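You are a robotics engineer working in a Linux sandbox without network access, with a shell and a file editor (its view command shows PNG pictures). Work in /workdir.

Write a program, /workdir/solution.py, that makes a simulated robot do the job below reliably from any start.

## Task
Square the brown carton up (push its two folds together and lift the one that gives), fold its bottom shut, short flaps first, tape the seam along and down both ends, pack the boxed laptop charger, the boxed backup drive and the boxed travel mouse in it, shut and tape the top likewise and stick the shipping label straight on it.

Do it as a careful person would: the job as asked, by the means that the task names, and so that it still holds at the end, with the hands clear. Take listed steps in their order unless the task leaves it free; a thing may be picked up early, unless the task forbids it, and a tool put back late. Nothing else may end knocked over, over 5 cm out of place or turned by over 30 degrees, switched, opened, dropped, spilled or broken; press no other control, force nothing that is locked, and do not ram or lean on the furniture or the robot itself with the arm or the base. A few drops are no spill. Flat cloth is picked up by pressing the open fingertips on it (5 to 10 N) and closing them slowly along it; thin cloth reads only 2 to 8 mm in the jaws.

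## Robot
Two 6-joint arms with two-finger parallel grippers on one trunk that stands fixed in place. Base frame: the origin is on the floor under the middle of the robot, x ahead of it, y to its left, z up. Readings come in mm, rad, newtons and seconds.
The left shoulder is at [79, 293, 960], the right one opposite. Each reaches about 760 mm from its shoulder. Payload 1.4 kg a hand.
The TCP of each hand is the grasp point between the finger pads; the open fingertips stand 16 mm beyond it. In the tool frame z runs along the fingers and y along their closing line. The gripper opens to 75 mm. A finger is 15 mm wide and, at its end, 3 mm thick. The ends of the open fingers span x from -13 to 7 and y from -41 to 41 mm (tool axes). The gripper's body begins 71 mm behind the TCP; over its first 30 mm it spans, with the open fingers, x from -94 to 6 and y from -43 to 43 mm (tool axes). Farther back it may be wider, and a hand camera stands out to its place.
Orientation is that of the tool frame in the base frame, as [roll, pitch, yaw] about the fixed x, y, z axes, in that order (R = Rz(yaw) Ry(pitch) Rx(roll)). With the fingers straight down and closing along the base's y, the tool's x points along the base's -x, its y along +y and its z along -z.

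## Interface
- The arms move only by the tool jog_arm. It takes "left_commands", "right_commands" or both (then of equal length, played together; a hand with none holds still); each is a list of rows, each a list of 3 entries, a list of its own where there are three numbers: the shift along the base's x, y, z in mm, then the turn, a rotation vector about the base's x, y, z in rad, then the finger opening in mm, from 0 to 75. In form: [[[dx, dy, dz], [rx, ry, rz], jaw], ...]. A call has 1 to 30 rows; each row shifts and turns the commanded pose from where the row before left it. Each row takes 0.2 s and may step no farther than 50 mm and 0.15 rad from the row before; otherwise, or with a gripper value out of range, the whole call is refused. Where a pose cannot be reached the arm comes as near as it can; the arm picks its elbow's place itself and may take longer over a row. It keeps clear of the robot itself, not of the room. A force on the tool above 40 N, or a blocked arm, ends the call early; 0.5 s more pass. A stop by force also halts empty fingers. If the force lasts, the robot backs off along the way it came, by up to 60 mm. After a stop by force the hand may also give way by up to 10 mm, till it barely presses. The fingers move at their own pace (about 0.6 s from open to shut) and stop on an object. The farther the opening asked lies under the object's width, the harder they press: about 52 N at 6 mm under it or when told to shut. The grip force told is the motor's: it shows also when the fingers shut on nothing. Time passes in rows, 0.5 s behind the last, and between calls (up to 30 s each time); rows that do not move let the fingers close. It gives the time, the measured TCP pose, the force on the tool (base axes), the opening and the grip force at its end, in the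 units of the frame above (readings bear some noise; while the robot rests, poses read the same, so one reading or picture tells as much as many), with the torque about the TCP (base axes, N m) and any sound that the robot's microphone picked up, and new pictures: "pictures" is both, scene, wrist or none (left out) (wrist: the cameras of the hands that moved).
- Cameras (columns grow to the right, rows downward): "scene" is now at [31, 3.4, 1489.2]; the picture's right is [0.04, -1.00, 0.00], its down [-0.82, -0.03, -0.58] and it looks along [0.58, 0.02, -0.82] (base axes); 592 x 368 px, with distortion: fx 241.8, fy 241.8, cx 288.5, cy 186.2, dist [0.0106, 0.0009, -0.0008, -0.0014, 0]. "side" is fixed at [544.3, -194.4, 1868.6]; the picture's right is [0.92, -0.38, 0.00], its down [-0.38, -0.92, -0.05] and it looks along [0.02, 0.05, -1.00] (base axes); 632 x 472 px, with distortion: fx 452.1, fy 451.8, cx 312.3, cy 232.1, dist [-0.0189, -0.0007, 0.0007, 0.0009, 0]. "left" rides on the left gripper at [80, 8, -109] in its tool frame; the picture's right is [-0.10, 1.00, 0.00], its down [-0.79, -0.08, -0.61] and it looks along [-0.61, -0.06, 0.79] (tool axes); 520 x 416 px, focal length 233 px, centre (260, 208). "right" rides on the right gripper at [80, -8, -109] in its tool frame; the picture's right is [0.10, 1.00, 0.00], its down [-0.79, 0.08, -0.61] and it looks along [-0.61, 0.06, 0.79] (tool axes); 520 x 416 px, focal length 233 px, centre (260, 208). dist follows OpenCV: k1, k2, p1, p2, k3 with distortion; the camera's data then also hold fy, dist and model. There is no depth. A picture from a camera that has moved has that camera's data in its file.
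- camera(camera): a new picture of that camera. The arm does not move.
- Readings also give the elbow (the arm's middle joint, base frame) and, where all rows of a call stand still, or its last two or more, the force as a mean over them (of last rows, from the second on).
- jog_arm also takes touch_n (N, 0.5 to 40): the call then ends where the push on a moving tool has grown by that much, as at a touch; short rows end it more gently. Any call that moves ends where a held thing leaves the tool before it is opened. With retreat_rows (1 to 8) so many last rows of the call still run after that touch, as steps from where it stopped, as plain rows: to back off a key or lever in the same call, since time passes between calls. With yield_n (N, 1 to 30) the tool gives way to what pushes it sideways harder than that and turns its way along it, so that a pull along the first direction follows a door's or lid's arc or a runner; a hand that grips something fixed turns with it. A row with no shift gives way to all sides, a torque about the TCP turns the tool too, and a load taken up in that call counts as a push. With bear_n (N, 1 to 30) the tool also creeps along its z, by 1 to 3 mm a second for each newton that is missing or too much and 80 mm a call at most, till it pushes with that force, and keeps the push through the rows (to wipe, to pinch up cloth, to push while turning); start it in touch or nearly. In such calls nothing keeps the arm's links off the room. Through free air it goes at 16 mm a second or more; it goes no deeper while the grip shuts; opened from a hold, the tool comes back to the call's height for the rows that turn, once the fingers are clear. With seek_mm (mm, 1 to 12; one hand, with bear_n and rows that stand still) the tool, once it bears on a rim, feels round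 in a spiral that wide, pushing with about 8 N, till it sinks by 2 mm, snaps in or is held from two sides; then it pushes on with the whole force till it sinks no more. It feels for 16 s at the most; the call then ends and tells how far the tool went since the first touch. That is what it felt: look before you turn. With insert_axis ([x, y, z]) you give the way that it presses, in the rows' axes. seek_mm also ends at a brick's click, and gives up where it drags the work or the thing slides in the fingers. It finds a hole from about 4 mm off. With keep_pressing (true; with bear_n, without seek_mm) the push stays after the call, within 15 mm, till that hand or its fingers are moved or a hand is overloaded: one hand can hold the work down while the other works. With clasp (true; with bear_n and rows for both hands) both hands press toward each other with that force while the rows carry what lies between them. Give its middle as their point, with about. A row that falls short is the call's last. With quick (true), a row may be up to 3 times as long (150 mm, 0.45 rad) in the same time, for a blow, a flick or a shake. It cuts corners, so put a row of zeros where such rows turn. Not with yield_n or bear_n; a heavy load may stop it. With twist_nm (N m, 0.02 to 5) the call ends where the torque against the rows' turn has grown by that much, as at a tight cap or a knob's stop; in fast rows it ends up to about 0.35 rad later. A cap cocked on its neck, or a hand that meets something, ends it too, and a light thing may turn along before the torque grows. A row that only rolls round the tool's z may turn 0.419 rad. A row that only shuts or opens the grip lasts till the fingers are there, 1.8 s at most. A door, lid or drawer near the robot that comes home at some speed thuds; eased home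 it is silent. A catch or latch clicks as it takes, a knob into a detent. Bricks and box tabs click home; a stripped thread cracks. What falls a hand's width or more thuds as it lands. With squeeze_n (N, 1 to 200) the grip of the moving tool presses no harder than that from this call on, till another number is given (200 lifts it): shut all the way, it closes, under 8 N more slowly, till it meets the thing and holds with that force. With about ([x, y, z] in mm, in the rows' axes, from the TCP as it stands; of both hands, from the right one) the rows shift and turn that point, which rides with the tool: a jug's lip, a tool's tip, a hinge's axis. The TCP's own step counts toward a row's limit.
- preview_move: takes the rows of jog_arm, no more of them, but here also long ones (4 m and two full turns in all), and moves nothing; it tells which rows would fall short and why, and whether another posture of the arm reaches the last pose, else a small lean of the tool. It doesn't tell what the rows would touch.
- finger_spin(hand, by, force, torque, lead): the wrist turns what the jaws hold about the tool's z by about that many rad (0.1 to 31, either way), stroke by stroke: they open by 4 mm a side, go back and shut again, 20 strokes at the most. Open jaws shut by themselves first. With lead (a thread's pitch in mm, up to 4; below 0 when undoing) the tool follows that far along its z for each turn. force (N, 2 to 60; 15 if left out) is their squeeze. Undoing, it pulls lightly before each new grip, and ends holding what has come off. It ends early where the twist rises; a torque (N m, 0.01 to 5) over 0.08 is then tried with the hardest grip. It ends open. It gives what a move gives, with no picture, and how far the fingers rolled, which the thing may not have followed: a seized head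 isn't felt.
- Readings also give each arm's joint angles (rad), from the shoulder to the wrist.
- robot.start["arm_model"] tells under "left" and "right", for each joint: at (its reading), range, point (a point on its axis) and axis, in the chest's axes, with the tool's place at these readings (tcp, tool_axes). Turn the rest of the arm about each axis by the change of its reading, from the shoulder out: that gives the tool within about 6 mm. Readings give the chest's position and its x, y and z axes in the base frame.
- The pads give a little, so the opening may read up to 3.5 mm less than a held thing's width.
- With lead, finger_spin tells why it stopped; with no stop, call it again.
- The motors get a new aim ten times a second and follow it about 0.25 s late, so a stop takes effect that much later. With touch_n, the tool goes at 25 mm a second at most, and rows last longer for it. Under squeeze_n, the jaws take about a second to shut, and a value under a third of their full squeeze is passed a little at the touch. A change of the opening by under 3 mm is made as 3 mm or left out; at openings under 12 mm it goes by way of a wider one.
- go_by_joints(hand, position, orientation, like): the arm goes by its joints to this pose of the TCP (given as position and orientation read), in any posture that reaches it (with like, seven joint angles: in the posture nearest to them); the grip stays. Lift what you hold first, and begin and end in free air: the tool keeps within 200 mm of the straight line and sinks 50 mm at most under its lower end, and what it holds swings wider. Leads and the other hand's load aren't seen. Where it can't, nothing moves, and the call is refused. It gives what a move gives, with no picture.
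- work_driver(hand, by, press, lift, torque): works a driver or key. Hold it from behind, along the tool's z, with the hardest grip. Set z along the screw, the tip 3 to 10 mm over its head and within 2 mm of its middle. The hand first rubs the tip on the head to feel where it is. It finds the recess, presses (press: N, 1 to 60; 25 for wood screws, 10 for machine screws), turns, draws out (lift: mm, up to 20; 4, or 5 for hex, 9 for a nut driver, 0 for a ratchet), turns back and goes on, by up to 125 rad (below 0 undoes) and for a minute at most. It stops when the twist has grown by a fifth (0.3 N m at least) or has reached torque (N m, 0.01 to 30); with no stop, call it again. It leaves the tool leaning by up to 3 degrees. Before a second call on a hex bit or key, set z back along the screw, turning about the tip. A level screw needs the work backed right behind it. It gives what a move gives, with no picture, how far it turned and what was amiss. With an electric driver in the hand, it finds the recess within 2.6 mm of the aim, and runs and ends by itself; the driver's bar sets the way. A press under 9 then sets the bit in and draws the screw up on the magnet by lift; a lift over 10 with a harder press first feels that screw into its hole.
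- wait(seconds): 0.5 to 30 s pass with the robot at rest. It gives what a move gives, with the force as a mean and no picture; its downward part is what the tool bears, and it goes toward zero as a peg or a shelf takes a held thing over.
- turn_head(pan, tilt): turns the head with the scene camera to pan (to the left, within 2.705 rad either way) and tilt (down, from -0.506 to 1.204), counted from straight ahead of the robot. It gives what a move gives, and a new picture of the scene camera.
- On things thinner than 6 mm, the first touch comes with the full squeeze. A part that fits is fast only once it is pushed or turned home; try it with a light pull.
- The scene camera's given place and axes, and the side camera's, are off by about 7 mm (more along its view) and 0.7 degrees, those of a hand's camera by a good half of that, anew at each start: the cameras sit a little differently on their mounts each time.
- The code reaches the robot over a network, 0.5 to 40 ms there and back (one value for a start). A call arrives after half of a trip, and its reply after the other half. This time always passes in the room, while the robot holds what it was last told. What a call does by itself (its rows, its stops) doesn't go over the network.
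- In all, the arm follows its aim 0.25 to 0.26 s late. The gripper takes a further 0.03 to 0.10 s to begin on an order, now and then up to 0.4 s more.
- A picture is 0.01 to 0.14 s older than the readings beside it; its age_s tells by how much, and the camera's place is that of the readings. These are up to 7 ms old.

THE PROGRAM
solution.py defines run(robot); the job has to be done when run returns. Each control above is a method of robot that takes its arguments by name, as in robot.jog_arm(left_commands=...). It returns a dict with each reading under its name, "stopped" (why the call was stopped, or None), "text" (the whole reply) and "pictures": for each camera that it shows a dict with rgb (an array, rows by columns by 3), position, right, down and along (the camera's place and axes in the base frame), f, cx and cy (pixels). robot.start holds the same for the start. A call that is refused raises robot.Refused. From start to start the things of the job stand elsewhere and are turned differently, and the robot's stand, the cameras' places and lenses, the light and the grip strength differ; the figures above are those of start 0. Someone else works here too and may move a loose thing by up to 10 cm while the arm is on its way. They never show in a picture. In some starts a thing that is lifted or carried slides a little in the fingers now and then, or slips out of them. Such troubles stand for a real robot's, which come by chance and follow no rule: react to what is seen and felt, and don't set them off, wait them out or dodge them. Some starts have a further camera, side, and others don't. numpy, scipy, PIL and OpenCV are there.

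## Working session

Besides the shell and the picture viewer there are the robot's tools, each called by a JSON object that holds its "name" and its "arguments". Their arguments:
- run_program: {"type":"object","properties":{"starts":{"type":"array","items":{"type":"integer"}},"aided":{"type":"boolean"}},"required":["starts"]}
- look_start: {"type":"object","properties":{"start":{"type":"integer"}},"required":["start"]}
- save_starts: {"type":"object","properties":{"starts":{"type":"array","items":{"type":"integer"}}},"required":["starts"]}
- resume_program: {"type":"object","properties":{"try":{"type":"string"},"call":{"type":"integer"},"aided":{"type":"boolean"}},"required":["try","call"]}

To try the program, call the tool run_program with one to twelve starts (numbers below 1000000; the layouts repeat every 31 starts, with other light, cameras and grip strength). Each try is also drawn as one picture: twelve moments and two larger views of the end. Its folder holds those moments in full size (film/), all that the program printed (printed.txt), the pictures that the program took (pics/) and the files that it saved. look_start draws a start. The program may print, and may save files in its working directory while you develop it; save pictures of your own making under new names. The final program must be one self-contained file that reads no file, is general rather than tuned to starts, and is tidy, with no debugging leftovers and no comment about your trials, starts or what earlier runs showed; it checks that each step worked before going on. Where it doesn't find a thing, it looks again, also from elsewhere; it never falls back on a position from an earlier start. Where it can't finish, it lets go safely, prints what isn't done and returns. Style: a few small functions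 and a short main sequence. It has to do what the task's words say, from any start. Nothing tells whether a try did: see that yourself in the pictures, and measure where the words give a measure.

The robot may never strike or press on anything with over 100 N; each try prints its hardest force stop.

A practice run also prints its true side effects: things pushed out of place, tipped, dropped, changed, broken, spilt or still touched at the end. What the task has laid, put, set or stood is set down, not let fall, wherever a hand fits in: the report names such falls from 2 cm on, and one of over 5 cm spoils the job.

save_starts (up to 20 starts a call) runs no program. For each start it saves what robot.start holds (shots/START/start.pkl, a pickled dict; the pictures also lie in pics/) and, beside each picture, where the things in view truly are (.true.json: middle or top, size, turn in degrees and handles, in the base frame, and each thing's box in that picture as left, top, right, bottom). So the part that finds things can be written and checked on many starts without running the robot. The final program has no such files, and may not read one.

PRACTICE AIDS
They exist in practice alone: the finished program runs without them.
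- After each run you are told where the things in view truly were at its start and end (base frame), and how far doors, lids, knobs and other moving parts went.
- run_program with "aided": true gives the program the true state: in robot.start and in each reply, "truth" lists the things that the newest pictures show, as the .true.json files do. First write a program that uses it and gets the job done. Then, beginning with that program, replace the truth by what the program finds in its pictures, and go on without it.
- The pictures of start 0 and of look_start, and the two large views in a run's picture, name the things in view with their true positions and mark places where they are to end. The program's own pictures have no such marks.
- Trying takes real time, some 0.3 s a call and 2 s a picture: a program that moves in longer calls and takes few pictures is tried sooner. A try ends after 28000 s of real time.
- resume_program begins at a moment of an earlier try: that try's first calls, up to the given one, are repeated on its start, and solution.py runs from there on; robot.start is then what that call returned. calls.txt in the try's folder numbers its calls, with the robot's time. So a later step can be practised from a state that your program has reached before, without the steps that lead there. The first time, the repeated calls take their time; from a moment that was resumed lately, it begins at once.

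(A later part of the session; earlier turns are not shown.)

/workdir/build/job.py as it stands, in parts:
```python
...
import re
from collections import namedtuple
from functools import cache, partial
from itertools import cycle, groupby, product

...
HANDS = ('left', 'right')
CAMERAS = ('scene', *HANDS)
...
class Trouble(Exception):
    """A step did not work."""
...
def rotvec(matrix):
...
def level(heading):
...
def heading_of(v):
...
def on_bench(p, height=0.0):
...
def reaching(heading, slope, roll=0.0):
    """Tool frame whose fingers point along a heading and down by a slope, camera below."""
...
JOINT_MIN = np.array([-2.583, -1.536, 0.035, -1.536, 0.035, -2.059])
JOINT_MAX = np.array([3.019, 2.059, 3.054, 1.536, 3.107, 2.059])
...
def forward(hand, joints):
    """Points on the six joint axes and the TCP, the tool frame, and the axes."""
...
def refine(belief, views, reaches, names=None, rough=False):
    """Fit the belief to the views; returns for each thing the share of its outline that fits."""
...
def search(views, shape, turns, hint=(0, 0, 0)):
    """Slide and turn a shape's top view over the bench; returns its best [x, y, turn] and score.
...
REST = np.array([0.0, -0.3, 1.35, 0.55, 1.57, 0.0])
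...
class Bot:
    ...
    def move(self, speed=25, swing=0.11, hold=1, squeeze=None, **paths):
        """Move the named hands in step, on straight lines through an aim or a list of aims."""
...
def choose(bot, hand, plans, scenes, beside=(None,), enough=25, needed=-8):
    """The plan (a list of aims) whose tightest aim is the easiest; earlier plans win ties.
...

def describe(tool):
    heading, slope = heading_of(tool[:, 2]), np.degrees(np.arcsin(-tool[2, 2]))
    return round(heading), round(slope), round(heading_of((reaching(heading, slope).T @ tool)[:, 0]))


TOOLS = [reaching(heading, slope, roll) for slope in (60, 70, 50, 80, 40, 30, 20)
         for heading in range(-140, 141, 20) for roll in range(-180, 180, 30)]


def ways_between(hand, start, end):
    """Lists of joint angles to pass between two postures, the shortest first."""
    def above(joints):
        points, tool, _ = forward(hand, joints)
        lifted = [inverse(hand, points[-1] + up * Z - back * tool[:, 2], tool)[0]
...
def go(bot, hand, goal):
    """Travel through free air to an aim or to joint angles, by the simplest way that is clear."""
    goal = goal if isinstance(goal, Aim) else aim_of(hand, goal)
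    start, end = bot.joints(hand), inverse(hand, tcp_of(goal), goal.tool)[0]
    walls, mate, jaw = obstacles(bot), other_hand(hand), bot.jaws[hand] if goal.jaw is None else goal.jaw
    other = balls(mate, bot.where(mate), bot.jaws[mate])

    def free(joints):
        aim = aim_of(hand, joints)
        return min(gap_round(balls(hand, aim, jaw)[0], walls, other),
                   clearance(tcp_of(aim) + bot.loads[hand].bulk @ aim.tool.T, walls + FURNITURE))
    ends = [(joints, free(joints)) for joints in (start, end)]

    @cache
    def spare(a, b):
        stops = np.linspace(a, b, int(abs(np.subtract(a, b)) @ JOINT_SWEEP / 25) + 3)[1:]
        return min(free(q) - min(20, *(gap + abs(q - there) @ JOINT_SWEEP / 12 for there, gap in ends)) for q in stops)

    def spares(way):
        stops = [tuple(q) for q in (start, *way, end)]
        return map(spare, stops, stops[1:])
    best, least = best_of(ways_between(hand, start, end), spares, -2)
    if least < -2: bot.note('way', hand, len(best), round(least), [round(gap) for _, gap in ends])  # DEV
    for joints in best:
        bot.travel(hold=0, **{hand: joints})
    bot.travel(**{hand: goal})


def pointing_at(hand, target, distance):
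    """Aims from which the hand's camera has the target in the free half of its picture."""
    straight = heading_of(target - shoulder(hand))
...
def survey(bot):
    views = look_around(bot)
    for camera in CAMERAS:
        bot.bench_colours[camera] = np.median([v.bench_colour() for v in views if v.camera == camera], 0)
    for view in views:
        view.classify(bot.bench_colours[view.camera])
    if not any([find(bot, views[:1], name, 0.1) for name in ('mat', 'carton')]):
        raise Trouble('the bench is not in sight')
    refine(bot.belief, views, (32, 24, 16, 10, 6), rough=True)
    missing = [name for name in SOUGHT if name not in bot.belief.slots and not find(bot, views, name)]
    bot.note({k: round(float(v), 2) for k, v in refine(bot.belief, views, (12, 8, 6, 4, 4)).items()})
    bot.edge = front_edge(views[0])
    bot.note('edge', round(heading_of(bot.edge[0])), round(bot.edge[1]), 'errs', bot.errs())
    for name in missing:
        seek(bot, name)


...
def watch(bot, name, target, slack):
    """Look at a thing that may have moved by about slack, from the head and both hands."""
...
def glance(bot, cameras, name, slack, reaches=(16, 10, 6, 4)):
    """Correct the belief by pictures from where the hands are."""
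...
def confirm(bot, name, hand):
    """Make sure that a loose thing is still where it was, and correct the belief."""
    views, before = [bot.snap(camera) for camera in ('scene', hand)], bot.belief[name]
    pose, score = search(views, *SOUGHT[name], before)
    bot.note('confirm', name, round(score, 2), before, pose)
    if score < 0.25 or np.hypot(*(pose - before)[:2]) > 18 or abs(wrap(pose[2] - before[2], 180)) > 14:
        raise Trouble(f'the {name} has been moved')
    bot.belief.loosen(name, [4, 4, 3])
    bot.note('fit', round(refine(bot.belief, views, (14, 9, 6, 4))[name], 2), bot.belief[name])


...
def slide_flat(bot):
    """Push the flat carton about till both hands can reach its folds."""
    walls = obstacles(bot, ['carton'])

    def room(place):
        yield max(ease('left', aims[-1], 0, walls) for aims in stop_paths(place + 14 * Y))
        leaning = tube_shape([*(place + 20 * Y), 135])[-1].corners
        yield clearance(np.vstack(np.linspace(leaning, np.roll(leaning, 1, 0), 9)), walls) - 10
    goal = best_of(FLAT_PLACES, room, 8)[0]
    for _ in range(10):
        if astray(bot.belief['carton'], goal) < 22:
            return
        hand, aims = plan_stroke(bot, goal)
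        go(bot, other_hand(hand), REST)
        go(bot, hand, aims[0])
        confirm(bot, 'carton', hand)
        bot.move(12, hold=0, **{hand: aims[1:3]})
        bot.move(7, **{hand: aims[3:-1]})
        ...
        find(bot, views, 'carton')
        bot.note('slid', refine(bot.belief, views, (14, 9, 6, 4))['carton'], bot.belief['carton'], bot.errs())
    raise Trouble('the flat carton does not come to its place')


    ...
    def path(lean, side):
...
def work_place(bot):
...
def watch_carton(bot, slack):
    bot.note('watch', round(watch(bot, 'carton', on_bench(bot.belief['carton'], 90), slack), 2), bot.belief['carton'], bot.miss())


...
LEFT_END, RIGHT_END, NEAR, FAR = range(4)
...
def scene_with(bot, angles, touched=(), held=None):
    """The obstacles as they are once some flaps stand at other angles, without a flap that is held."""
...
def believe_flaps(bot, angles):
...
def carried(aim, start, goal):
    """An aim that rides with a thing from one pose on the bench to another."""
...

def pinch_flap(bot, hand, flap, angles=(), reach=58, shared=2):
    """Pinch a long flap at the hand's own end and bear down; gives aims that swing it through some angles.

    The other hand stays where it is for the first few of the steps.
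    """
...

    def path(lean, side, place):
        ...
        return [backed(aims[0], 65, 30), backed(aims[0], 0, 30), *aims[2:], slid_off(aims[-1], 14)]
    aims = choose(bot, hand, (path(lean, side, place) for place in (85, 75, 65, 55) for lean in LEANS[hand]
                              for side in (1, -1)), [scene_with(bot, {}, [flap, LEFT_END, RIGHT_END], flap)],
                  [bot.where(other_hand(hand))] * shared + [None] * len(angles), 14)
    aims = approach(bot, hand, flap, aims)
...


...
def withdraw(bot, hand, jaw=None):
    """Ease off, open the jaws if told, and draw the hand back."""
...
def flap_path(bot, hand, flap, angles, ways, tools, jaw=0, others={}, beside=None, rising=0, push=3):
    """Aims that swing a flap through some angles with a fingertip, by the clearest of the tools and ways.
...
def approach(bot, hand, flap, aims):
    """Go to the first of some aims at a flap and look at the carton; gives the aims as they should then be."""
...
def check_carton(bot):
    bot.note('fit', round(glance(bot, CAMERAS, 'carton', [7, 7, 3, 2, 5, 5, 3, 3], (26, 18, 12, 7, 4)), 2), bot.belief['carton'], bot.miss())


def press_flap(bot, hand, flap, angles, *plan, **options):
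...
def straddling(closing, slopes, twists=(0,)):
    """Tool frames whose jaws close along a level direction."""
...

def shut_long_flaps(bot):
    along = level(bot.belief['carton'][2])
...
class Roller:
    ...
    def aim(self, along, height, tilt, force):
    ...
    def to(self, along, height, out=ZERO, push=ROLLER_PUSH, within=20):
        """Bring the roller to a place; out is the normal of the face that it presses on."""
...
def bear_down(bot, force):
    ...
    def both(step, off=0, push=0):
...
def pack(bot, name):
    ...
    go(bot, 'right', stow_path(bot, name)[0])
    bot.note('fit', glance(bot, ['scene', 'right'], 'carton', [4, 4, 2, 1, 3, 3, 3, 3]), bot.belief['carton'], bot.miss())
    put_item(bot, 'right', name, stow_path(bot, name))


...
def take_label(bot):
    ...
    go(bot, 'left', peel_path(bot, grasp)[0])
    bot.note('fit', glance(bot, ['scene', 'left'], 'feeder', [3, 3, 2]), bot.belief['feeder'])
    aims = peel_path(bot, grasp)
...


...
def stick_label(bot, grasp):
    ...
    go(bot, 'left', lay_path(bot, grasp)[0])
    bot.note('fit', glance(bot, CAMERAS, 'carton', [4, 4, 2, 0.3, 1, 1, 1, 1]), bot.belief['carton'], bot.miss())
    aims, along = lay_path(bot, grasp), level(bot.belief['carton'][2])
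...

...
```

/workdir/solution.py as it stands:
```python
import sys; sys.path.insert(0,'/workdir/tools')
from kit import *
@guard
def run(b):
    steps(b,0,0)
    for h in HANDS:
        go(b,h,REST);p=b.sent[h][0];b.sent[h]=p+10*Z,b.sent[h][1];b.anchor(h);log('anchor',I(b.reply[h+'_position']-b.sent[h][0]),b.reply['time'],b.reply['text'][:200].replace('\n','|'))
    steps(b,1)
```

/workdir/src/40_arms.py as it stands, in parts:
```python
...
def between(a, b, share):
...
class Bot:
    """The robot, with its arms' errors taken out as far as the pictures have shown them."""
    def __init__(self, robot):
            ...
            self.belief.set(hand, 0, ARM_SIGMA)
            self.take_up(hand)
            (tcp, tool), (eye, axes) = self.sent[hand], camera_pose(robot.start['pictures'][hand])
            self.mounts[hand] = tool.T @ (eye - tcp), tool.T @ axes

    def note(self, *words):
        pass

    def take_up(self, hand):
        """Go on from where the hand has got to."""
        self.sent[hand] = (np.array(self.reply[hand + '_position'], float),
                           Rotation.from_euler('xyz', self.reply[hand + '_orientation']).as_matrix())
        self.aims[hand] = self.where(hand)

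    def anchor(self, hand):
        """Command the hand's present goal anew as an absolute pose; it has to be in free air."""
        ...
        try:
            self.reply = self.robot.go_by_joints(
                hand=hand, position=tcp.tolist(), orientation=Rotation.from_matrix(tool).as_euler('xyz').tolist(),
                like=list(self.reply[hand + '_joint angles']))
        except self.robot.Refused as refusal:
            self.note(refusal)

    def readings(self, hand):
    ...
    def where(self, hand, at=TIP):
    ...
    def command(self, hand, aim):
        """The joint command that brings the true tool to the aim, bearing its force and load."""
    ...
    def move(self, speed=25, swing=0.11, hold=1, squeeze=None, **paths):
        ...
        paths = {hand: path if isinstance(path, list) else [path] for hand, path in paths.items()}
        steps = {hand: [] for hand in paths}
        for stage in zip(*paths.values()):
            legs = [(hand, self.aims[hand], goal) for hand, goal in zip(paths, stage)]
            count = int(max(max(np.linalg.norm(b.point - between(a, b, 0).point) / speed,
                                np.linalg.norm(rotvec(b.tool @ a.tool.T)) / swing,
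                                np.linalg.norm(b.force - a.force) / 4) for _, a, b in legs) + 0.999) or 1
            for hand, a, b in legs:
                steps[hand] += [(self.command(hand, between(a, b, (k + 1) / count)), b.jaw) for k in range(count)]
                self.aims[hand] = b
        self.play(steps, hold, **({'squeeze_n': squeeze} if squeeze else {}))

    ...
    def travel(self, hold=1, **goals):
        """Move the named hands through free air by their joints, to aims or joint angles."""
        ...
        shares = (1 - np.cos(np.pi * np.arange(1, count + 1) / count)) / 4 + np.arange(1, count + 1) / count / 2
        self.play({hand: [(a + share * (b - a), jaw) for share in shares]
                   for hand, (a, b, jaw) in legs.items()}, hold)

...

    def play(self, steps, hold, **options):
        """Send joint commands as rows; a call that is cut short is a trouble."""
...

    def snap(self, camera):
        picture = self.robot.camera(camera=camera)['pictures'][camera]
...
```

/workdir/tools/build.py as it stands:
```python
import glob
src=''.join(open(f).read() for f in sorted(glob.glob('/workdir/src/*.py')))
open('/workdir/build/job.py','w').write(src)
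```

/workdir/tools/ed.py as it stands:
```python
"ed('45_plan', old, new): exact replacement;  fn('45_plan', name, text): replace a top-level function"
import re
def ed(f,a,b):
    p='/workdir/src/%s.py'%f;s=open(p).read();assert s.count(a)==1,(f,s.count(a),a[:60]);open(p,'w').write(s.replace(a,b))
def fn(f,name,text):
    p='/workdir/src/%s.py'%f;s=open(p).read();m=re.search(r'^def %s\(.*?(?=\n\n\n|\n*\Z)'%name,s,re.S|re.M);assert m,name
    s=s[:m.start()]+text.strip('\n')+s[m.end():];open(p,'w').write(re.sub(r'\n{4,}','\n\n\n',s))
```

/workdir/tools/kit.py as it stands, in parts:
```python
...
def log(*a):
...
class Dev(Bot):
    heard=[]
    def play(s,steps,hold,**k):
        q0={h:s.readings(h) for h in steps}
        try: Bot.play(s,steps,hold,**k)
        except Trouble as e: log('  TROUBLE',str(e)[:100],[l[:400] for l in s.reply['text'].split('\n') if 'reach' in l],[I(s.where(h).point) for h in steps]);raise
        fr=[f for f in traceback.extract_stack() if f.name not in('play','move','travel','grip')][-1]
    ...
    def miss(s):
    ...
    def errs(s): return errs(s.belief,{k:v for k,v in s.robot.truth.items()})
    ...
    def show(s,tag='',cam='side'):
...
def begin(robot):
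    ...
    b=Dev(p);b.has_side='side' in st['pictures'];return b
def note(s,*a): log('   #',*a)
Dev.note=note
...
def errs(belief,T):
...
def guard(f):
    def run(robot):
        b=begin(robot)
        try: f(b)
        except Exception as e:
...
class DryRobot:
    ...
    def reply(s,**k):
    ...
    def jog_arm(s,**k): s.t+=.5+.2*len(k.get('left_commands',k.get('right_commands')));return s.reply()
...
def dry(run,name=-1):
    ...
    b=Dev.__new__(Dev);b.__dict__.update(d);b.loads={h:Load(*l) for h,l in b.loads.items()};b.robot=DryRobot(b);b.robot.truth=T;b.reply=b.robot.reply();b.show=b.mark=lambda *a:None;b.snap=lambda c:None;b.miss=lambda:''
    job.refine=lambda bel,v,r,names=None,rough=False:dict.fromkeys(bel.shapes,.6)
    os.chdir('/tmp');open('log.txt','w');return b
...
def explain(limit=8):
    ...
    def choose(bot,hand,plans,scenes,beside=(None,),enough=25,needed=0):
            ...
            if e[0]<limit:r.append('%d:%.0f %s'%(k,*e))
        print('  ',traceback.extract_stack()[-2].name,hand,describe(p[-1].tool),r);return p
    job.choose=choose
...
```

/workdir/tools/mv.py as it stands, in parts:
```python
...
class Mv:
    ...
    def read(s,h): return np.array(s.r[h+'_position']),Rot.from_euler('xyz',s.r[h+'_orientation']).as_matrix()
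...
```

View /workdir/runs/108_start17/film/11_222s.png

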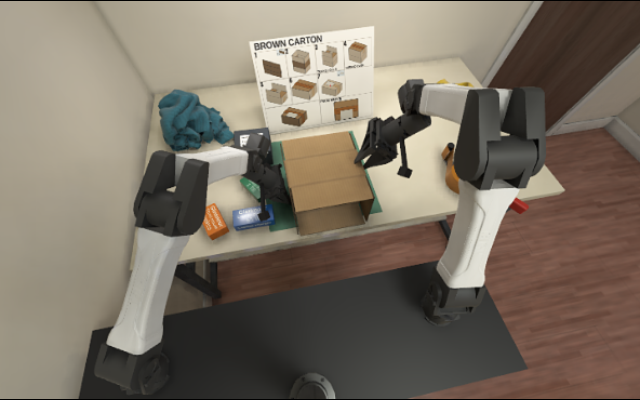

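```bash
cd /workdir && cat > /tmp/e1.py <<'EOF'
import sys; sys.path.insert(0,'/workdir/tools')
from ed import *
ed('10_base',"from collections import namedtuple\n","from collections import namedtuple\nfrom contextlib import suppress\n")
ed('40_arms',"""    def note(self, *words):
        pass

""","")
ed('40_arms',"""        try:
            self.reply = self.robot.go_by_joints(""","""        with suppress(self.robot.Refused):
            self.reply = self.robot.go_by_joints(""")
ed('40_arms',"""        except self.robot.Refused as refusal:
            self.note(refusal)
""","")
ed('40_arms',"""            self.take_up(hand)
            (tcp, tool), (eye""","""            self.take_up(hand)
            self.aims[hand] = self.where(hand)
            (tcp, tool), (eye""")
ed('40_arms',"""        \"\"\"Go on from where the hand has got to.\"\"\"""","""        \"\"\"Note that the hand's commanded pose is now the measured one.\"\"\"""")
ed('40_arms',""".as_matrix())
        self.aims[hand] = self.where(hand)
""",""".as_matrix())
""")
s=open('/workdir/src/40_arms.py').read()
a=s.index('    def play(self');b=s.index('    def snap(self')
s=s[:a]+'''    def rows_to(self, stage):
        """The rows that lead each hand on to a joint command and an opening."""
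        changes = {}
        for hand, (joints, jaw) in stage.items():
            points, tool, _ = forward(hand, np.clip(joints, JOINT_MIN + [0, 0, 0.15, 0, 0, 0] + 0.005, JOINT_MAX - 0.005))
            changes[hand] = points[-1] - self.sent[hand][0], rotvec(tool @ self.sent[hand][1].T)
            self.sent[hand] = points[-1], tool
            self.jaws[hand] = self.jaws[hand] if jaw is None else float(jaw)
        parts = int(max(max(np.linalg.norm(shift) / 49, np.linalg.norm(spin) / 0.147)
                        for shift, spin in changes.values())) + 1
        return [{hand: [(shift / parts).tolist(), (spin / parts).tolist(), self.jaws[hand]]
                 for hand, (shift, spin) in changes.items()}] * parts

    def play(self, stages, hold, **options):
        """Send stages of joint commands; a call that is cut short is a trouble, unless open jaws only lost touch."""
        rows = [(k, row) for k, stage in enumerate(stages + stages[-1:] * hold) for row in self.rows_to(stage)]
        for first in range(0, len(rows), 30):
            commands = {hand + '_commands': [row[hand] for _, row in rows[first:first + 30]] for hand in stages[0]}
            self.reply = self.robot.jog_arm(pictures='none', **options, **commands)
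            self.heard += re.findall(r'\\w+', ' '.join(re.findall(r'heard: (.*)', self.reply['text'])))
            stop = self.reply['stopped'] or 'a pose is out of reach' * ('out of reach' in self.reply['text'])
            if stop:
                halted = [hand for hand in HANDS if hand in stages[0] or f'({hand} hand)' in stop]
                for hand in halted:
                    self.take_up(hand)
                lost = re.search(r'row (\\d+) \\((\\w+) hand\\): the held thing left', stop)
                if lost and self.jaws[lost[2]] > 0:
                    self.note('harmless', stop)
                    kept = {hand: (self.command(hand, self.aims[hand]), None) for hand in halted}
                    done = min(rows[first + int(lost[1]) - 1][0], len(stages) - 1)
                    return self.play([kept | stage for stage in stages[done:]], hold, **options)
                self.aims |= {hand: self.where(hand) for hand in halted}
                raise Trouble(stop)

'''+s[b:]
open('/workdir/src/40_arms.py','w').write(s)
ed('40_arms',"""        steps = {hand: [] for hand in paths}
        for stage in zip(*paths.values()):
            legs = [(hand, self.aims[hand], goal) for hand, goal in zip(paths, stage)]
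""","""        stages = []
        for goals in zip(*paths.values()):
            legs = [(hand, self.aims[hand], goal) for hand, goal in zip(paths, goals)]
""")
ed('40_arms',"""            for hand, a, b in legs:
                steps[hand] += [(self.command(hand, between(a, b, (k + 1) / count)), b.jaw) for k in range(count)]
                self.aims[hand] = b
        self.play(steps, hold,""","""            stages += [{hand: (self.command(hand, between(a, b, (k + 1) / count)), b.jaw) for hand, a, b in legs}
                       for k in range(count)]
            self.aims.update(zip(paths, goals))
        self.play(stages, hold,""")
ed('40_arms',"""        self.play({hand: [(a + share * (b - a), jaw) for share in shares]
                   for hand, (a, b, jaw) in legs.items()}, hold)""","""        self.play([{hand: (a + share * (b - a), jaw) for hand, (a, b, jaw) in legs.items()} for share in shares], hold)""")
fn('45_plan','describe','')
ed('45_plan',"""    bot.travel(**{hand: goal})
""","""    bot.travel(**{hand: goal})
    if np.linalg.norm(bot.where(hand, goal.at).point - goal.point) > 14:
        bot.note('ANCHOR', hand, bot.where(hand, goal.at).point - goal.point)
        bot.anchor(hand)
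""")
ed('50_survey',"""    bot.note({k: round(float(v), 2) for k, v in refine(bot.belief, views, (12, 8, 6, 4, 4)).items()})""","""    refine(bot.belief, views, (12, 8, 6, 4, 4))""")
ed('50_survey',"""    bot.note('fit', round(refine(bot.belief, views, (14, 9, 6, 4))[name], 2), bot.belief[name])""","""    refine(bot.belief, views, (14, 9, 6, 4))""")
ed('61_slide',"""        bot.note('slid', refine(bot.belief, views, (14, 9, 6, 4))['carton'], bot.belief['carton'], bot.errs())""","""        refine(bot.belief, views, (14, 9, 6, 4))""")
ed('62_square',"""    bot.note('watch', round(watch(bot, 'carton', on_bench(bot.belief['carton'], 90), slack), 2), bot.belief['carton'], bot.miss())""","""    return watch(bot, 'carton', on_bench(bot.belief['carton'], 90), slack)""")
ed('64_flaps',"""    bot.note('fit', round(glance(bot, CAMERAS, 'carton', [7, 7, 3, 2, 5, 5, 3, 3], (26, 18, 12, 7, 4)), 2), bot.belief['carton'], bot.miss())""","""    return glance(bot, CAMERAS, 'carton', [7, 7, 3, 2, 5, 5, 3, 3], (26, 18, 12, 7, 4))""")
ed('70_pack',"""    bot.note('fit', glance(bot, ['scene', 'right'], 'carton', [4, 4, 2, 1, 3, 3, 3, 3]), bot.belief['carton'], bot.miss())""","""    glance(bot, ['scene', 'right'], 'carton', [4, 4, 2, 1, 3, 3, 3, 3])""")
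ed('72_label',"""    bot.note('fit', glance(bot, ['scene', 'left'], 'feeder', [3, 3, 2]), bot.belief['feeder'])""","""    glance(bot, ['scene', 'left'], 'feeder', [3, 3, 2])""")
ed('72_label',"""    bot.note('fit', glance(bot, CAMERAS, 'carton', [4, 4, 2, 0.3, 1, 1, 1, 1]), bot.belief['carton'], bot.miss())""","""    glance(bot, CAMERAS, 'carton', [4, 4, 2, 0.3, 1, 1, 1, 1])""")
k=open('/workdir/tools/kit.py').read()
k=k.replace("""    def play(s,steps,hold,**k):
        q0={h:s.readings(h) for h in steps}
        try: Bot.play(s,steps,hold,**k)
""","""    def play(s,stages,hold,**k):
        steps=stages[0]
        try: Bot.play(s,stages,hold,**k)
""")
import re
k=re.sub(r"            with open\('q.txt'.*\n","",k)
k=k.replace("def note(s,*a):","""def describe(tool):
    heading, slope = heading_of(tool[:, 2]), np.degrees(np.arcsin(-tool[2, 2]))
    return round(heading), round(slope), round(heading_of((reaching(heading, slope).T @ tool)[:, 0]))
job.describe=describe;BOT=[];_refine=job.refine
def logged_refine(belief,views,reaches,names=None,rough=False):
    r=_refine(belief,views,reaches,names,rough)
    if BOT and not rough:
        f=sys._getframe(1);n=f.f_locals.get('name','carton');who=f.f_code.co_name
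        if who=='survey': log('   # fits',{k:round(float(v),2) for k,v in r.items()})
        else: log('   # fit',who,n,'%.2f'%r[n],belief[n],BOT[0].miss() if n=='carton' and len(belief[n])==8 else '')
    return r
job.refine=logged_refine
def note(s,*a):""")
k=k.replace("        b=begin(robot)\n","        b=begin(robot);BOT[:]=[b]\n")
open('/workdir/tools/kit.py','w').write(k)
EOF
python3 /tmp/e1.py && cat > tools/final.py <<'EOF'
"build the self-contained program: python3 tools/final.py [out]"
import glob,re,sys,ast
src=''.join(open(f).read() for f in sorted(glob.glob('/workdir/src/*.py')))
out=[l for l in src.split('\n') if not(l.rstrip().endswith('# DEV') or re.match(r'\s*(bot|self)\.(note|show|mark)\(',l))]
s='\n'.join(out);ast.parse(s)
assert not re.search(r'\.(note|show|mark|miss|errs)\(|describe',s)
open(sys.argv[1] if len(sys.argv)>1 else '/workdir/solution.py','w').write(s);print(len(out),'lines; longest',max(map(len,out)))
EOF
python3 tools/final.py /tmp/final.py; python3 -m pyflakes /tmp/final.py 2>&1 | head; grep -E "> (done [234789]|open|away|far down|released|covered)" runs/108_start{2,7,13,0}/log.txt | cut -c9-200 | sed -E 's/ +/ /g' | head -50
```

```text
python3.13: No module named pyflakes
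_start2/log.txt: > done 2 [ 393 -198 861] yaw -48.0 tilt 90 bbf=-5.8 lw=69.1 
_start2/log.txt: > covered [ 412 -244 861] yaw -49.0 tilt 90 bbf=-8.7 lbf=80.1 lw=87.4 rbf=90.8 
_start2/log.txt: > done 3 [ 412 -244 861] yaw -49.0 tilt 90 bbf=-8.7 lbf=80.1 lw=87.4 rbf=90.8 
_start2/log.txt: > open [ 411 -245 861] yaw -50.0 tilt 90 bbf=78.1 lbf=88.4 lw=87.4 rbf=89.4 
_start2/log.txt: > away [ 398 -236 867] yaw -53.0 tilt 90 bbf=82.0 lbf=88.8 lw=87.4 rbf=89.5 
_start2/log.txt: > far down [ 398 -235 866] yaw -53.0 tilt 90 bbf=90.3 lbf=90.0 lw=87.4 rbf=90.0 
_start2/log.txt: > released [ 408 -236 861] yaw -55.0 tilt 90 bbf=90.3 fbf=31.9 lbf=90.0 lw=87.9 rbf=90.0 
_start2/log.txt: > done 4 [ 408 -236 861] yaw -55.0 tilt 90 bbf=90.1 fbf=90.3 lbf=90.0 lw=87.8 rbf=90.0 
_start7/log.txt: > done 2 [ 394 -198 861] yaw -49.0 tilt 90 bbf=-4.6 ftf=1.8 lw=70.8 
_start7/log.txt: > covered [ 406 -230 861] yaw -52.0 tilt 90 bbf=-8.1 lbf=86.9 lw=87.4 rbf=92.4 
_start7/log.txt: > done 3 [ 406 -230 861] yaw -52.0 tilt 90 bbf=-8.1 lbf=87.0 lw=87.4 rbf=92.4 
_start7/log.txt: > open [ 406 -232 861] yaw -53.0 tilt 90 bbf=79.0 lbf=88.5 lw=87.4 rbf=89.4 
_start7/log.txt: > away [ 398 -223 865] yaw -55.0 tilt 90 bbf=80.6 lbf=88.7 lw=87.4 rbf=89.5 
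_start7/log.txt: > far down [ 399 -226 861] yaw -55.0 tilt 90 bbf=90.3 lbf=90.0 lw=87.4 rbf=90.0 
_start7/log.txt: > released [ 402 -226 861] yaw -56.0 tilt 90 bbf=90.3 fbf=32.6 lbf=90.0 lw=87.4 rbf=90.0 
_start7/log.txt: > done 4 [ 402 -226 861] yaw -56.0 tilt 90 bbf=89.1 fbf=90.3 lbf=90.0 lw=87.4 rbf=90.0 
_start13/log.txt: > done 2 [ 398 -197 861] yaw -48.0 tilt 90 bbf=-5.0 lw=70.3 
_start13/log.txt: > covered [ 408 -219 861] yaw -50.0 tilt 90 bbf=-8.0 lbf=93.9 lw=87.4 rbf=94.3 
_start13/log.txt: > done 3 [ 408 -219 861] yaw -50.0 tilt 90 bbf=-8.0 lbf=93.9 lw=87.4 rbf=94.3 
_start13/log.txt: > open [ 408 -220 861] yaw -50.0 tilt 90 bbf=78.2 lbf=88.4 lw=87.4 rbf=89.4 
_start13/log.txt: > away [ 397 -209 866] yaw -52.0 tilt 90 bbf=81.3 lbf=88.8 lw=87.4 rbf=89.5 
_start13/log.txt: > far down [ 397 -213 861] yaw -52.0 tilt 90 bbf=90.3 lbf=90.0 lw=87.4 rbf=90.0 
_start13/log.txt: > released [ 401 -214 861] yaw -53.0 tilt 90 bbf=90.3 fbf=32.9 lbf=90.0 lw=87.4 rbf=90.0 
_start13/log.txt: > done 4 [ 401 -213 861] yaw -53.0 tilt 90 bbf=89.6 fbf=90.3 lbf=90.0 lw=87.4 rbf=90.0 
_start13/log.txt: > done 7 [ 517 -115 787] yaw -48.0 tilt 90 bbf=90.0 fbf=90.1 ftf=-8.1 lbf=89.7 lw=87.4 
_start13/log.txt: > covered [ 518 -117 787] yaw -49.0 tilt 90 fbf=90.0 ftf=-8.1 lbf=89.7 ltf=90.8 lw=87.4 rbf=89.7 rtf=90.8 
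_start13/log.txt: > done 8 [ 518 -117 787] yaw -49.0 tilt 90 fbf=90.0 ftf=-8.1 lbf=89.7 ltf=90.8 lw=87.4 rbf=89.7 rtf=90.8 
_start13/log.txt: > open [ 519 -118 787] yaw -50.0 tilt 90 fbf=90.0 ftf=77.5 lbf=89.7 ltf=89.4 lw=87.4 rbf=89.7 rtf=88.4 
_start13/log.txt: > away [ 508 -113 787] yaw -50.0 tilt 90 fbf=90.0 ftf=75.6 lbf=89.7 ltf=89.3 lw=87.4 rbf=89.7 rtf=88.1 
_start13/log.txt: > far down [ 508 -113 787] yaw -50.0 tilt 90 fbf=90.0 ftf=90.3 lbf=89.7 ltf=90.0 lw=87.4 rbf=89.7 rtf=90.0 
_start13/log.txt: > released [ 512 -114 787] yaw -50.0 tilt 90 bbf=90.0 btf=32.8 ftf=90.3 lbf=89.7 ltf=90.0 lw=87.4 rbf=89.7 rtf=90.0 
_start13/log.txt: > done 9 [ 512 -114 787] yaw -50.0 tilt 90 btf=90.3 ftf=89.3 ltf=90.0 lw=87.4 rbf=89.7 rtf=90.0 
_start0/log.txt: > done 2 [ 400 -196 861] yaw -49.0 tilt 90 bbf=-4.8 ftf=1.9 lw=71.1 
_start0/log.txt: > covered [ 409 -229 861] yaw -49.0 tilt 90 bbf=-8.0 lbf=83.9 lw=87.4 rbf=94.8 
_start0/log.txt: > done 3 [ 409 -229 861] yaw -49.0 tilt 90 bbf=-8.0 lbf=83.9 lw=87.4 rbf=94.8 
_start0/log.txt: > open [ 410 -229 861] yaw -49.0 tilt 90 bbf=79.0 lbf=88.5 lw=87.4 rbf=89.4 
_start0/log.txt: > away [ 399 -219 869] yaw -53.0 tilt 90 bbf=83.8 lbf=89.0 lw=87.4 rbf=89.5 
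_start0/log.txt: > far down [ 400 -225 861] yaw -53.0 tilt 90 bbf=90.3 lbf=90.0 lw=87.6 rbf=90.0 
_start0/log.txt: > released [ 403 -226 861] yaw -52.0 tilt 90 bbf=90.3 fbf=32.7 lbf=90.0 lw=87.5 rbf=90.0 
_start0/log.txt: > done 4 [ 403 -225 861] yaw -52.0 tilt 90 bbf=89.3 fbf=90.3 lbf=90.0 lw=87.4 rbf=90.0 Traceback (most recent call last):
  File "/workdir/tools/final.py", line 6, in <module>
    assert not re.search(r'\.(note|show|mark|miss|errs)\(|describe',s)
           ^^^^^^^^^^^^^^^^^^^^^^^^^^^^^^^^^^^^^^^^^^^^^^^^^^^^^^^^^^^
AssertionError
```

```bash
cd /workdir && cat > /tmp/e2.py <<'EOF'
import sys; sys.path.insert(0,'/workdir/tools')
from ed import *
ed('64_flaps',"def pinch_flap(bot, hand, flap, angles=(), reach=58, shared=2):","def pinch_flap(bot, hand, flap, angles=(), reach=58, shared=2, later=None):")
ed('64_flaps',"The other hand stays where it is for the first few of the steps.","The other hand stays where it is for the first few of the steps, and is then away or at a later aim.")
ed('64_flaps',"* shared + [None] * len(angles), 14)","* shared + [later] * len(angles), 14)")
fn('64_flaps','shut_long_flaps','''
def crease_far_flap(bot):
    """Fold the far flap over the short ones, draw the carton back to its place by it, and keep hold half way up."""
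    aims, place = pinch_flap(bot, 'left', FAR, (14, 27, 40, 58, 74, 60, 45), shared=5), work_place(bot)
    bot.move(10, left=aims[:3])
    withdraw(bot, 'right')
    go(bot, 'right', REST)
    bot.move(10, left=aims[3:5])
    aims = [carried(aim, bot.belief['carton'], place) for aim in aims[4:]]
    bot.move(6, 0.04, left=aims[0])
    bot.move(10, left=aims[1:])
    bot.belief.mean[bot.belief.slots['carton'][:3]] = place
    believe_flaps(bot, {FAR: 45, LEFT_END: 84, RIGHT_END: 84})
    bot.show('creased')


def shut_long_flaps(bot):
    """Crease each long flap and press it down while the other hand holds the carton; the left hand ends on both."""
    crease_far_flap(bot)
    cover = (bot, 'left', NEAR, (55, 72, 90), [(55, s) for s in (50, 65)],
             straddling(level(bot.belief['carton'][2] - 90), (50, 40, 60, 30), (0, 10, 20, -10)), 45)
    believe_flaps(bot, {FAR: 90, NEAR: 35})
    later = flap_path(*cover)[-1]
    believe_flaps(bot, {FAR: 45, NEAR: -2})
    press = approach(bot, 'right', FAR, flap_path(bot, 'right', FAR, (60, 75, 90), [(60, s) for s in (-35, -55)],
                                                  TOOLS, beside=later, push=4))
    bot.move(10, right=press[:3])
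    withdraw(bot, 'left', 30)
    bot.show('away')
    crease = pinch_flap(bot, 'left', NEAR, (15, 30, 46, 60, 74, 57, 38), later=press[-1])
    bot.move(8, right=[*press[3:], press[-1]._replace(force=-10 * Z)])
    believe_flaps(bot, {FAR: 90, LEFT_END: 90, RIGHT_END: 90})
    bot.show('far down')
    bot.move(10, left=crease)
    believe_flaps(bot, {NEAR: 35})
    withdraw(bot, 'left', 30)
    bot.show('released')
    press_flap(*cover)
    bear_down(bot, 12)
    withdraw(bot, 'right')
    go(bot, 'right', REST)
    believe_flaps(bot, dict.fromkeys(range(4), 90))
''')
EOF
python3 /tmp/e2.py; python3 tools/build.py; python3 tools/final.py /tmp/final.py 2>&1 | tail -1; grep -nE "\.(note|show|mark|miss|errs)\(|describe" build/job.py | grep -vE "^[0-9]+:\s*(bot|self)\.(note|show|mark)\(|# DEV"; cat tools/g5.py; grep MARK runs/108_start{2,7,0}/log.txt | cut -c9-
```

```text
AssertionError
1656:        self.bot.note('heard', self.bot.heard)
import sys; sys.path.insert(0,'/workdir/tools')
from kit import *
explain(6)
for x,y,psi in eval(sys.argv[1]):
  for rm in eval(sys.argv[2]):
    b=dry('035');b.belief.set('carton',[x,y,psi,-16*(rm>100),0,0,0,-5],[1]*8,partial(box_shape,rm));b.travel(left=REST,right=REST)
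    print(x,y,psi,rm);job.work_place=lambda b:np.array([x,y,psi]);shut_short_flaps(b);shut_long_flaps(b)
_start2/log.txt:MARK 0 find the things call 42 t 109.0
_start2/log.txt:MARK 1 square the carton up call 121 t 248.5
_start2/log.txt:MARK 2 stand it bottom up call 142 t 293.0
_start2/log.txt:MARK 3 fold the short bottom flaps call 190 t 364.9
_start2/log.txt:MARK 4 fold the long bottom flaps call 236 t 430.3
_start7/log.txt:MARK 0 find the things call 42 t 109.8
_start7/log.txt:MARK 1 square the carton up call 123 t 253.3
_start7/log.txt:MARK 2 stand it bottom up call 144 t 298.2
_start7/log.txt:MARK 3 fold the short bottom flaps call 192 t 370.7
_start7/log.txt:MARK 4 fold the long bottom flaps call 238 t 435.3
_start0/log.txt:MARK 0 find the things call 42 t 111.4
_start0/log.txt:MARK 1 square the carton up call 135 t 276.1
_start0/log.txt:MARK 2 stand it bottom up call 156 t 322.0
_start0/log.txt:MARK 3 fold the short bottom flaps call 204 t 393.9
_start0/log.txt:MARK 4 fold the long bottom flaps call 249 t 459.5
_start0/log.txt:MARK 5 tape the bottom call 342 t 601.1
_start0/log.txt:MARK lying call 382 t 667.8
_start0/log.txt:MARK 6 turn the carton over call 403 t 709.4
```

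```bash
cd /workdir && sed -i 's/(bot|self)\\.(note/(bot|self|self.bot)\\.(note/' tools/final.py && python3 tools/final.py /tmp/final.py && sed -i "s/dry('035')/dry('108_start2',2)/" tools/g5.py && python3 - <<'EOF'
import re
k=open('/workdir/tools/kit.py').read()
k=k.replace("    job.refine=lambda bel","    BOT[:]=[];job.refine=lambda bel")
open('/workdir/tools/kit.py','w').write(k)
EOF
time python3 tools/g5.py "[(462,-170,132)]" "[167,94.5]"
tools/sol <<'EOF'
steps(b,4,5)
EOF
```

```text
1988 lines; longest 133
462 -170 132 167
   pinch_flap left (-39, 49, 12) []
   flap_path right (62, 72, 15) ['2:-4 [3 4 3]~w-5t', '3:6 [  3   9 -12]~w-3', '4:1 [  3  13 -27]~w-3', '5:0 [  3  18 -41]~w-3', '6:-2 [  3   5 -71]~w-3']
   pinch_flap right (-33, 64, 16) []
   flap_path left (-48, 40, -90) []
   flap_path right (42, 70, 0) []
   pinch_flap left (-34, 34, 47) ['6:5 [-76  -4 -56]~w-2']
   flap_path left (-48, 50, 0) []
   flap_path right (60, 70, -60) []
   pinch_flap left (-54, 28, -38) ['5:-2 [-49   3 -27]~w-1', '6:-2 [-49 -13 -27]~w-1', '7:-2 [-49   3 -27]~w-1']
   flap_path left (-48, 40, 0) []
462 -170 132 94.5
   pinch_flap left (-39, 49, 12) []
   flap_path right (82, 72, 30) ['4:3 [  3  13 -27]~w-3', '5:2 [  3  18 -41]~w-3', '6:1 [  3  20 -71]~w-3']
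   pinch_flap right (-33, 64, 16) []
   flap_path left (-48, 40, -90) []
   flap_path right (42, 70, 0) []
   pinch_flap left (-41, 27, 45) ['6:3 [  3 -13 -27]~w-7t']
   flap_path left (-48, 50, 0) []
   flap_path right (0, 70, -30) []
   pinch_flap left (-54, 28, -38) ['5:-2 [-49   3 -27]~w-1', '6:-2 [-49 -13 -27]~w-1', '7:-2 [-49   3 -27]~w-1']
   flap_path left (-58, 40, 0) []
real	0m15.280s
user	0m14.935s
sys	0m0.134s
```

```bash
cd /workdir && cat > /tmp/e3.py <<'EOF'
import sys; sys.path.insert(0,'/workdir/tools')
from ed import *
ed('64_flaps',"shared=2, later=None):","shared=2, later=None, others={}):")
ed('64_flaps',"The other hand stays where it is for the first few of the steps, and is then away or at a later aim.","The other hand stays where it is for the first few of the steps. It is then away, or at a later\n    aim with other flaps at other angles.")
ed('64_flaps',"""    aims = choose(bot, hand, (path(lean, side, place) for place in (85, 75, 65, 55) for lean in LEANS[hand]
                              for side in (1, -1)), [scene_with(bot, {}, [flap, LEFT_END, RIGHT_END], flap)],
""","""    first, then = (scene_with(bot, changes, [flap, LEFT_END, RIGHT_END], flap) for changes in ({}, others))
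    aims = choose(bot, hand, (path(lean, side, place) for place in (85, 75, 65, 55) for lean in LEANS[hand]
                              for side in (1, -1)), [first] * shared + [then] * len(angles),
""")
ed('64_flaps',"later=press[-1])","later=press[-1], others={FAR: 90})")
EOF
python3 /tmp/e3.py; tools/sol <<'EOF'
steps(b,4,5)
EOF
python3 tools/g5.py "[(462,-170,132)]" "[167,94.5]" | grep pinch
```

```text
   pinch_flap left (-39, 49, 12) []
   pinch_flap right (-33, 64, 16) []
   pinch_flap left (-34, 34, 47) ['6:5 [-76  -4 -56]~w-2']
   pinch_flap left (-68, 43, -42) ['6:2 [-23  13 -27]~w-1']
   pinch_flap left (-39, 49, 12) []
   pinch_flap right (-33, 64, 16) []
   pinch_flap left (-41, 27, 45) ['6:3 [  3 -13 -27]~w-7t']
   pinch_flap left (-68, 43, -42) ['6:2 [-23  13 -27]~w-1']
```

{"name": "resume_program", "arguments": {"try": "108_start2", "call": 190, "aided": true}}

```text
start 2: the program ran to its end; ended at 580 s after 141 calls; force stops 0; side effects: none; picture: runs/109_start2/film.png
truly, at the start (base frame, mm): brown carton middle [477.0, -145.0, 742.0], turned -115.0 degrees; boxed laptop charger middle [405.0, 26.0, 757.0], turned 12.0 degrees; brown carton inside top [441.0, -128.0, 818.0], turned -115.0 degrees; boxed backup drive middle [463.0, 131.0, 752.0], turned 98.0 degrees; boxed travel mouse middle [397.0, 286.0, 758.0], turned -178.0 degrees; shipping label middle [585.0, 103.0, 815.0], turned -60.0 degrees; brown carton front bottom flap middle [401.0, -109.0, 742.0], turned to 0.0 degrees (shut 90.0, open 0.0); brown carton left bottom flap middle [418.0, -84.0, 748.0], turned to 0.0 degrees (shut 90.0, open 0.0); brown carton back bottom flap middle [337.0, -244.0, 751.0], turned to 0.0 degrees (shut 90.0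, open 0.0); brown carton left wall middle [490.0, -118.0, 748.0], turned to 2.0 degrees (shut 90.0, open 0.0); brown carton back wall middle [413.0, -280.0, 751.0], turned to 178.0 degrees (shut 90.0, open 0.0); label feeder middle [608.0, 116.0, 777.0], turned -60.0 degrees; brown carton left top flap middle [562.0, -152.0, 748.0], turned to 0.0 degrees (shut 90.0, open 0.0); brown carton front top flap middle [553.0, -181.0, 742.0], turned to 0.0 degrees (shut 90.0, open 0.0); brown carton back top flap middle [488.0, -316.0, 751.0], turned to 0.0 degrees (shut 90.0, open 0.0)
truly, at the end (base frame, mm): brown carton middle [429.0, -205.0, 861.0], turned -41.0 degrees; boxed laptop charger middle [405.0, 28.0, 757.0], turned 10.0 degrees; brown carton inside top [480.0, -147.0, 901.0], turned -41.0 degrees; boxed backup drive middle [463.0, 131.0, 752.0], turned 98.0 degrees; boxed travel mouse middle [397.0, 286.0, 758.0], turned -178.0 degrees; shipping label middle [585.0, 103.0, 815.0], turned -60.0 degrees; brown carton left bottom flap middle [429.0, -105.0, 903.0], turned to 89.9 degrees (shut 90.0, open 0.0); brown carton left wall middle [402.0, -79.0, 861.0], turned to 87.7 degrees (shut 90.0, open 0.0); brown carton front bottom flap middle [454.0, -176.0, 907.0], turned to 90.2 degrees (shut 90.0, open 0.0); brown carton back bottom flap middle [510.0, -122.0, 907.0], turned to 90.2 degrees (shut 90.0, open 0.0); brown carton back wall middle [535.0, -94.0, 861.0], turned to 92.3 degrees (shut 90.0, open 0.0); brown carton right bottom flap middle [534.0, -194.0, 903.0], turned to 89.9 degrees (shut 90.0, open 0.0); brown carton left top flap middle [402.0, -79.0, 782.0], turned to 0.1 degrees (shut 90.0, open 0.0); brown carton right wall middle [562.0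, -220.0, 861.0], turned to 87.7 degrees (shut 90.0, open 0.0); brown carton front top flap middle [429.0, -205.0, 778.0], turned to -0.0 degrees (shut 90.0, open 0.0); brown carton back top flap middle [534.0, -94.0, 778.0], turned to 1.7 degrees (shut 90.0, open 0.0)
truly, parts that move: brown carton front bottom flap turns from 90 (shut) to 0 (open) degrees: 0 at the start, -7.6 to 90.3 on the way, 90.2 at the end; brown carton left bottom flap turns from 90 (shut) to 0 (open) degrees: 0 at the start, 0 to 90 on the way, 89.9 at the end; brown carton back bottom flap turns from 90 (shut) to 0 (open) degrees: 0 at the start, -24.3 to 90.3 on the way, 90.2 at the end; brown carton left wall turns from 90 (shut) to 0 (open) degrees: 2 at the start, 2 to 135 on the way, 87.7 at the end; brown carton back wall turns from 90 (shut) to 0 (open) degrees: 178 at the start, 45 to 178 on the way, 92.3 at the end; brown carton left top flap turns from 90 (shut) to 0 (open) degrees: 0 at the start, 0 to 7.3 on the way, 0.1 at the end; brown carton front top flap turns from 90 (shut) to 0 (open) degrees: 0 at the start, -3.4 to 4.6 on the way, -0 at the end; brown carton back top flap turns from 90 (shut) to 0 (open) degrees: 0 at the start, -0.2 to 2.6 on the way, 1.7 at the end
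```

```bash
cd /workdir && tools/sm 109 "FAILED|RETRY|TROUBLE|>|# fit|ANCHOR|harmless|heard"
```

```text
== 109_start2 5 tape the bottom call 331 t 579.7
 # fit glance carton 0.54 [472.2 -198.8 130.3 -3.4 80.7 92. -1.8 -8.7] 
 > creased [406 -215 861] yaw -48 tilt 90 bbf=47.3 btf=1.9 lbf=84.6 lw=87.6 rbf=88.6 
 # fit glance carton 0.52 [464.4 -167.7 131.3 -2.3 85.1 85.1 -1.3 46.9] ERR along -0.9 across -2.2 yaw -0.7
 > away [405 -216 861] yaw -48 tilt 90 bbf=44 lbf=83.9 lw=87.5 rbf=88.5 
 # fit glance carton 0.57 [463.5 -169.1 131.4 -2.4 84.1 84.1 -2.1 44.2] ERR along -0.6 across -2.5 yaw -0.2
 > far down [403 -218 861] yaw -49 tilt 90 bbf=90.2 ftf=2.3 lbf=89.9 lw=87.4 rbf=89.9 
 > released [402 -217 861] yaw -50 tilt 90 bbf=90.3 fbf=32.6 ftf=2 lbf=90 lw=87.7 rbf=90 
 # fit glance carton 0.43 [462.2 -171.4 130. -1.9 90. 89.8 32.5 91.3] ERR along -0.9 across -1.8 yaw -0.3
 > left [402 -217 861] yaw -50 tilt 90 bbf=90.3 fbf=89.4 lbf=90 lw=87.7 rbf=90 
 > done 4 [402 -217 861] yaw -50 tilt 90 bbf=90.3 fbf=90.3 ftf=2.4 lbf=90 lw=87.7 rbf=90 
 # fit confirm gun 0.84 [422.9 -610. 31.3] 
 # heard ['rip', 'rip']
 # heard ['rip', 'rip', 'rip', 'rip', 'rip']
 # heard ['rip', 'rip', 'rip', 'rip', 'rip', 'rip', 'rip']
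 # heard ['rip', 'rip', 'rip']
 ~ heard: snap
 # fit watch carton 0.62 [481. -151.7 138.6 -2.4 81.8 77.5 89.7 89.1] ERR along -0.7 across -2.3 yaw -0.0
 > done 5 [429 -205 861] yaw -41 tilt 90 bbf=90.2 btf=1.7 fbf=90.2 lbf=89.9 lw=87.7 rbf=89.9 
```

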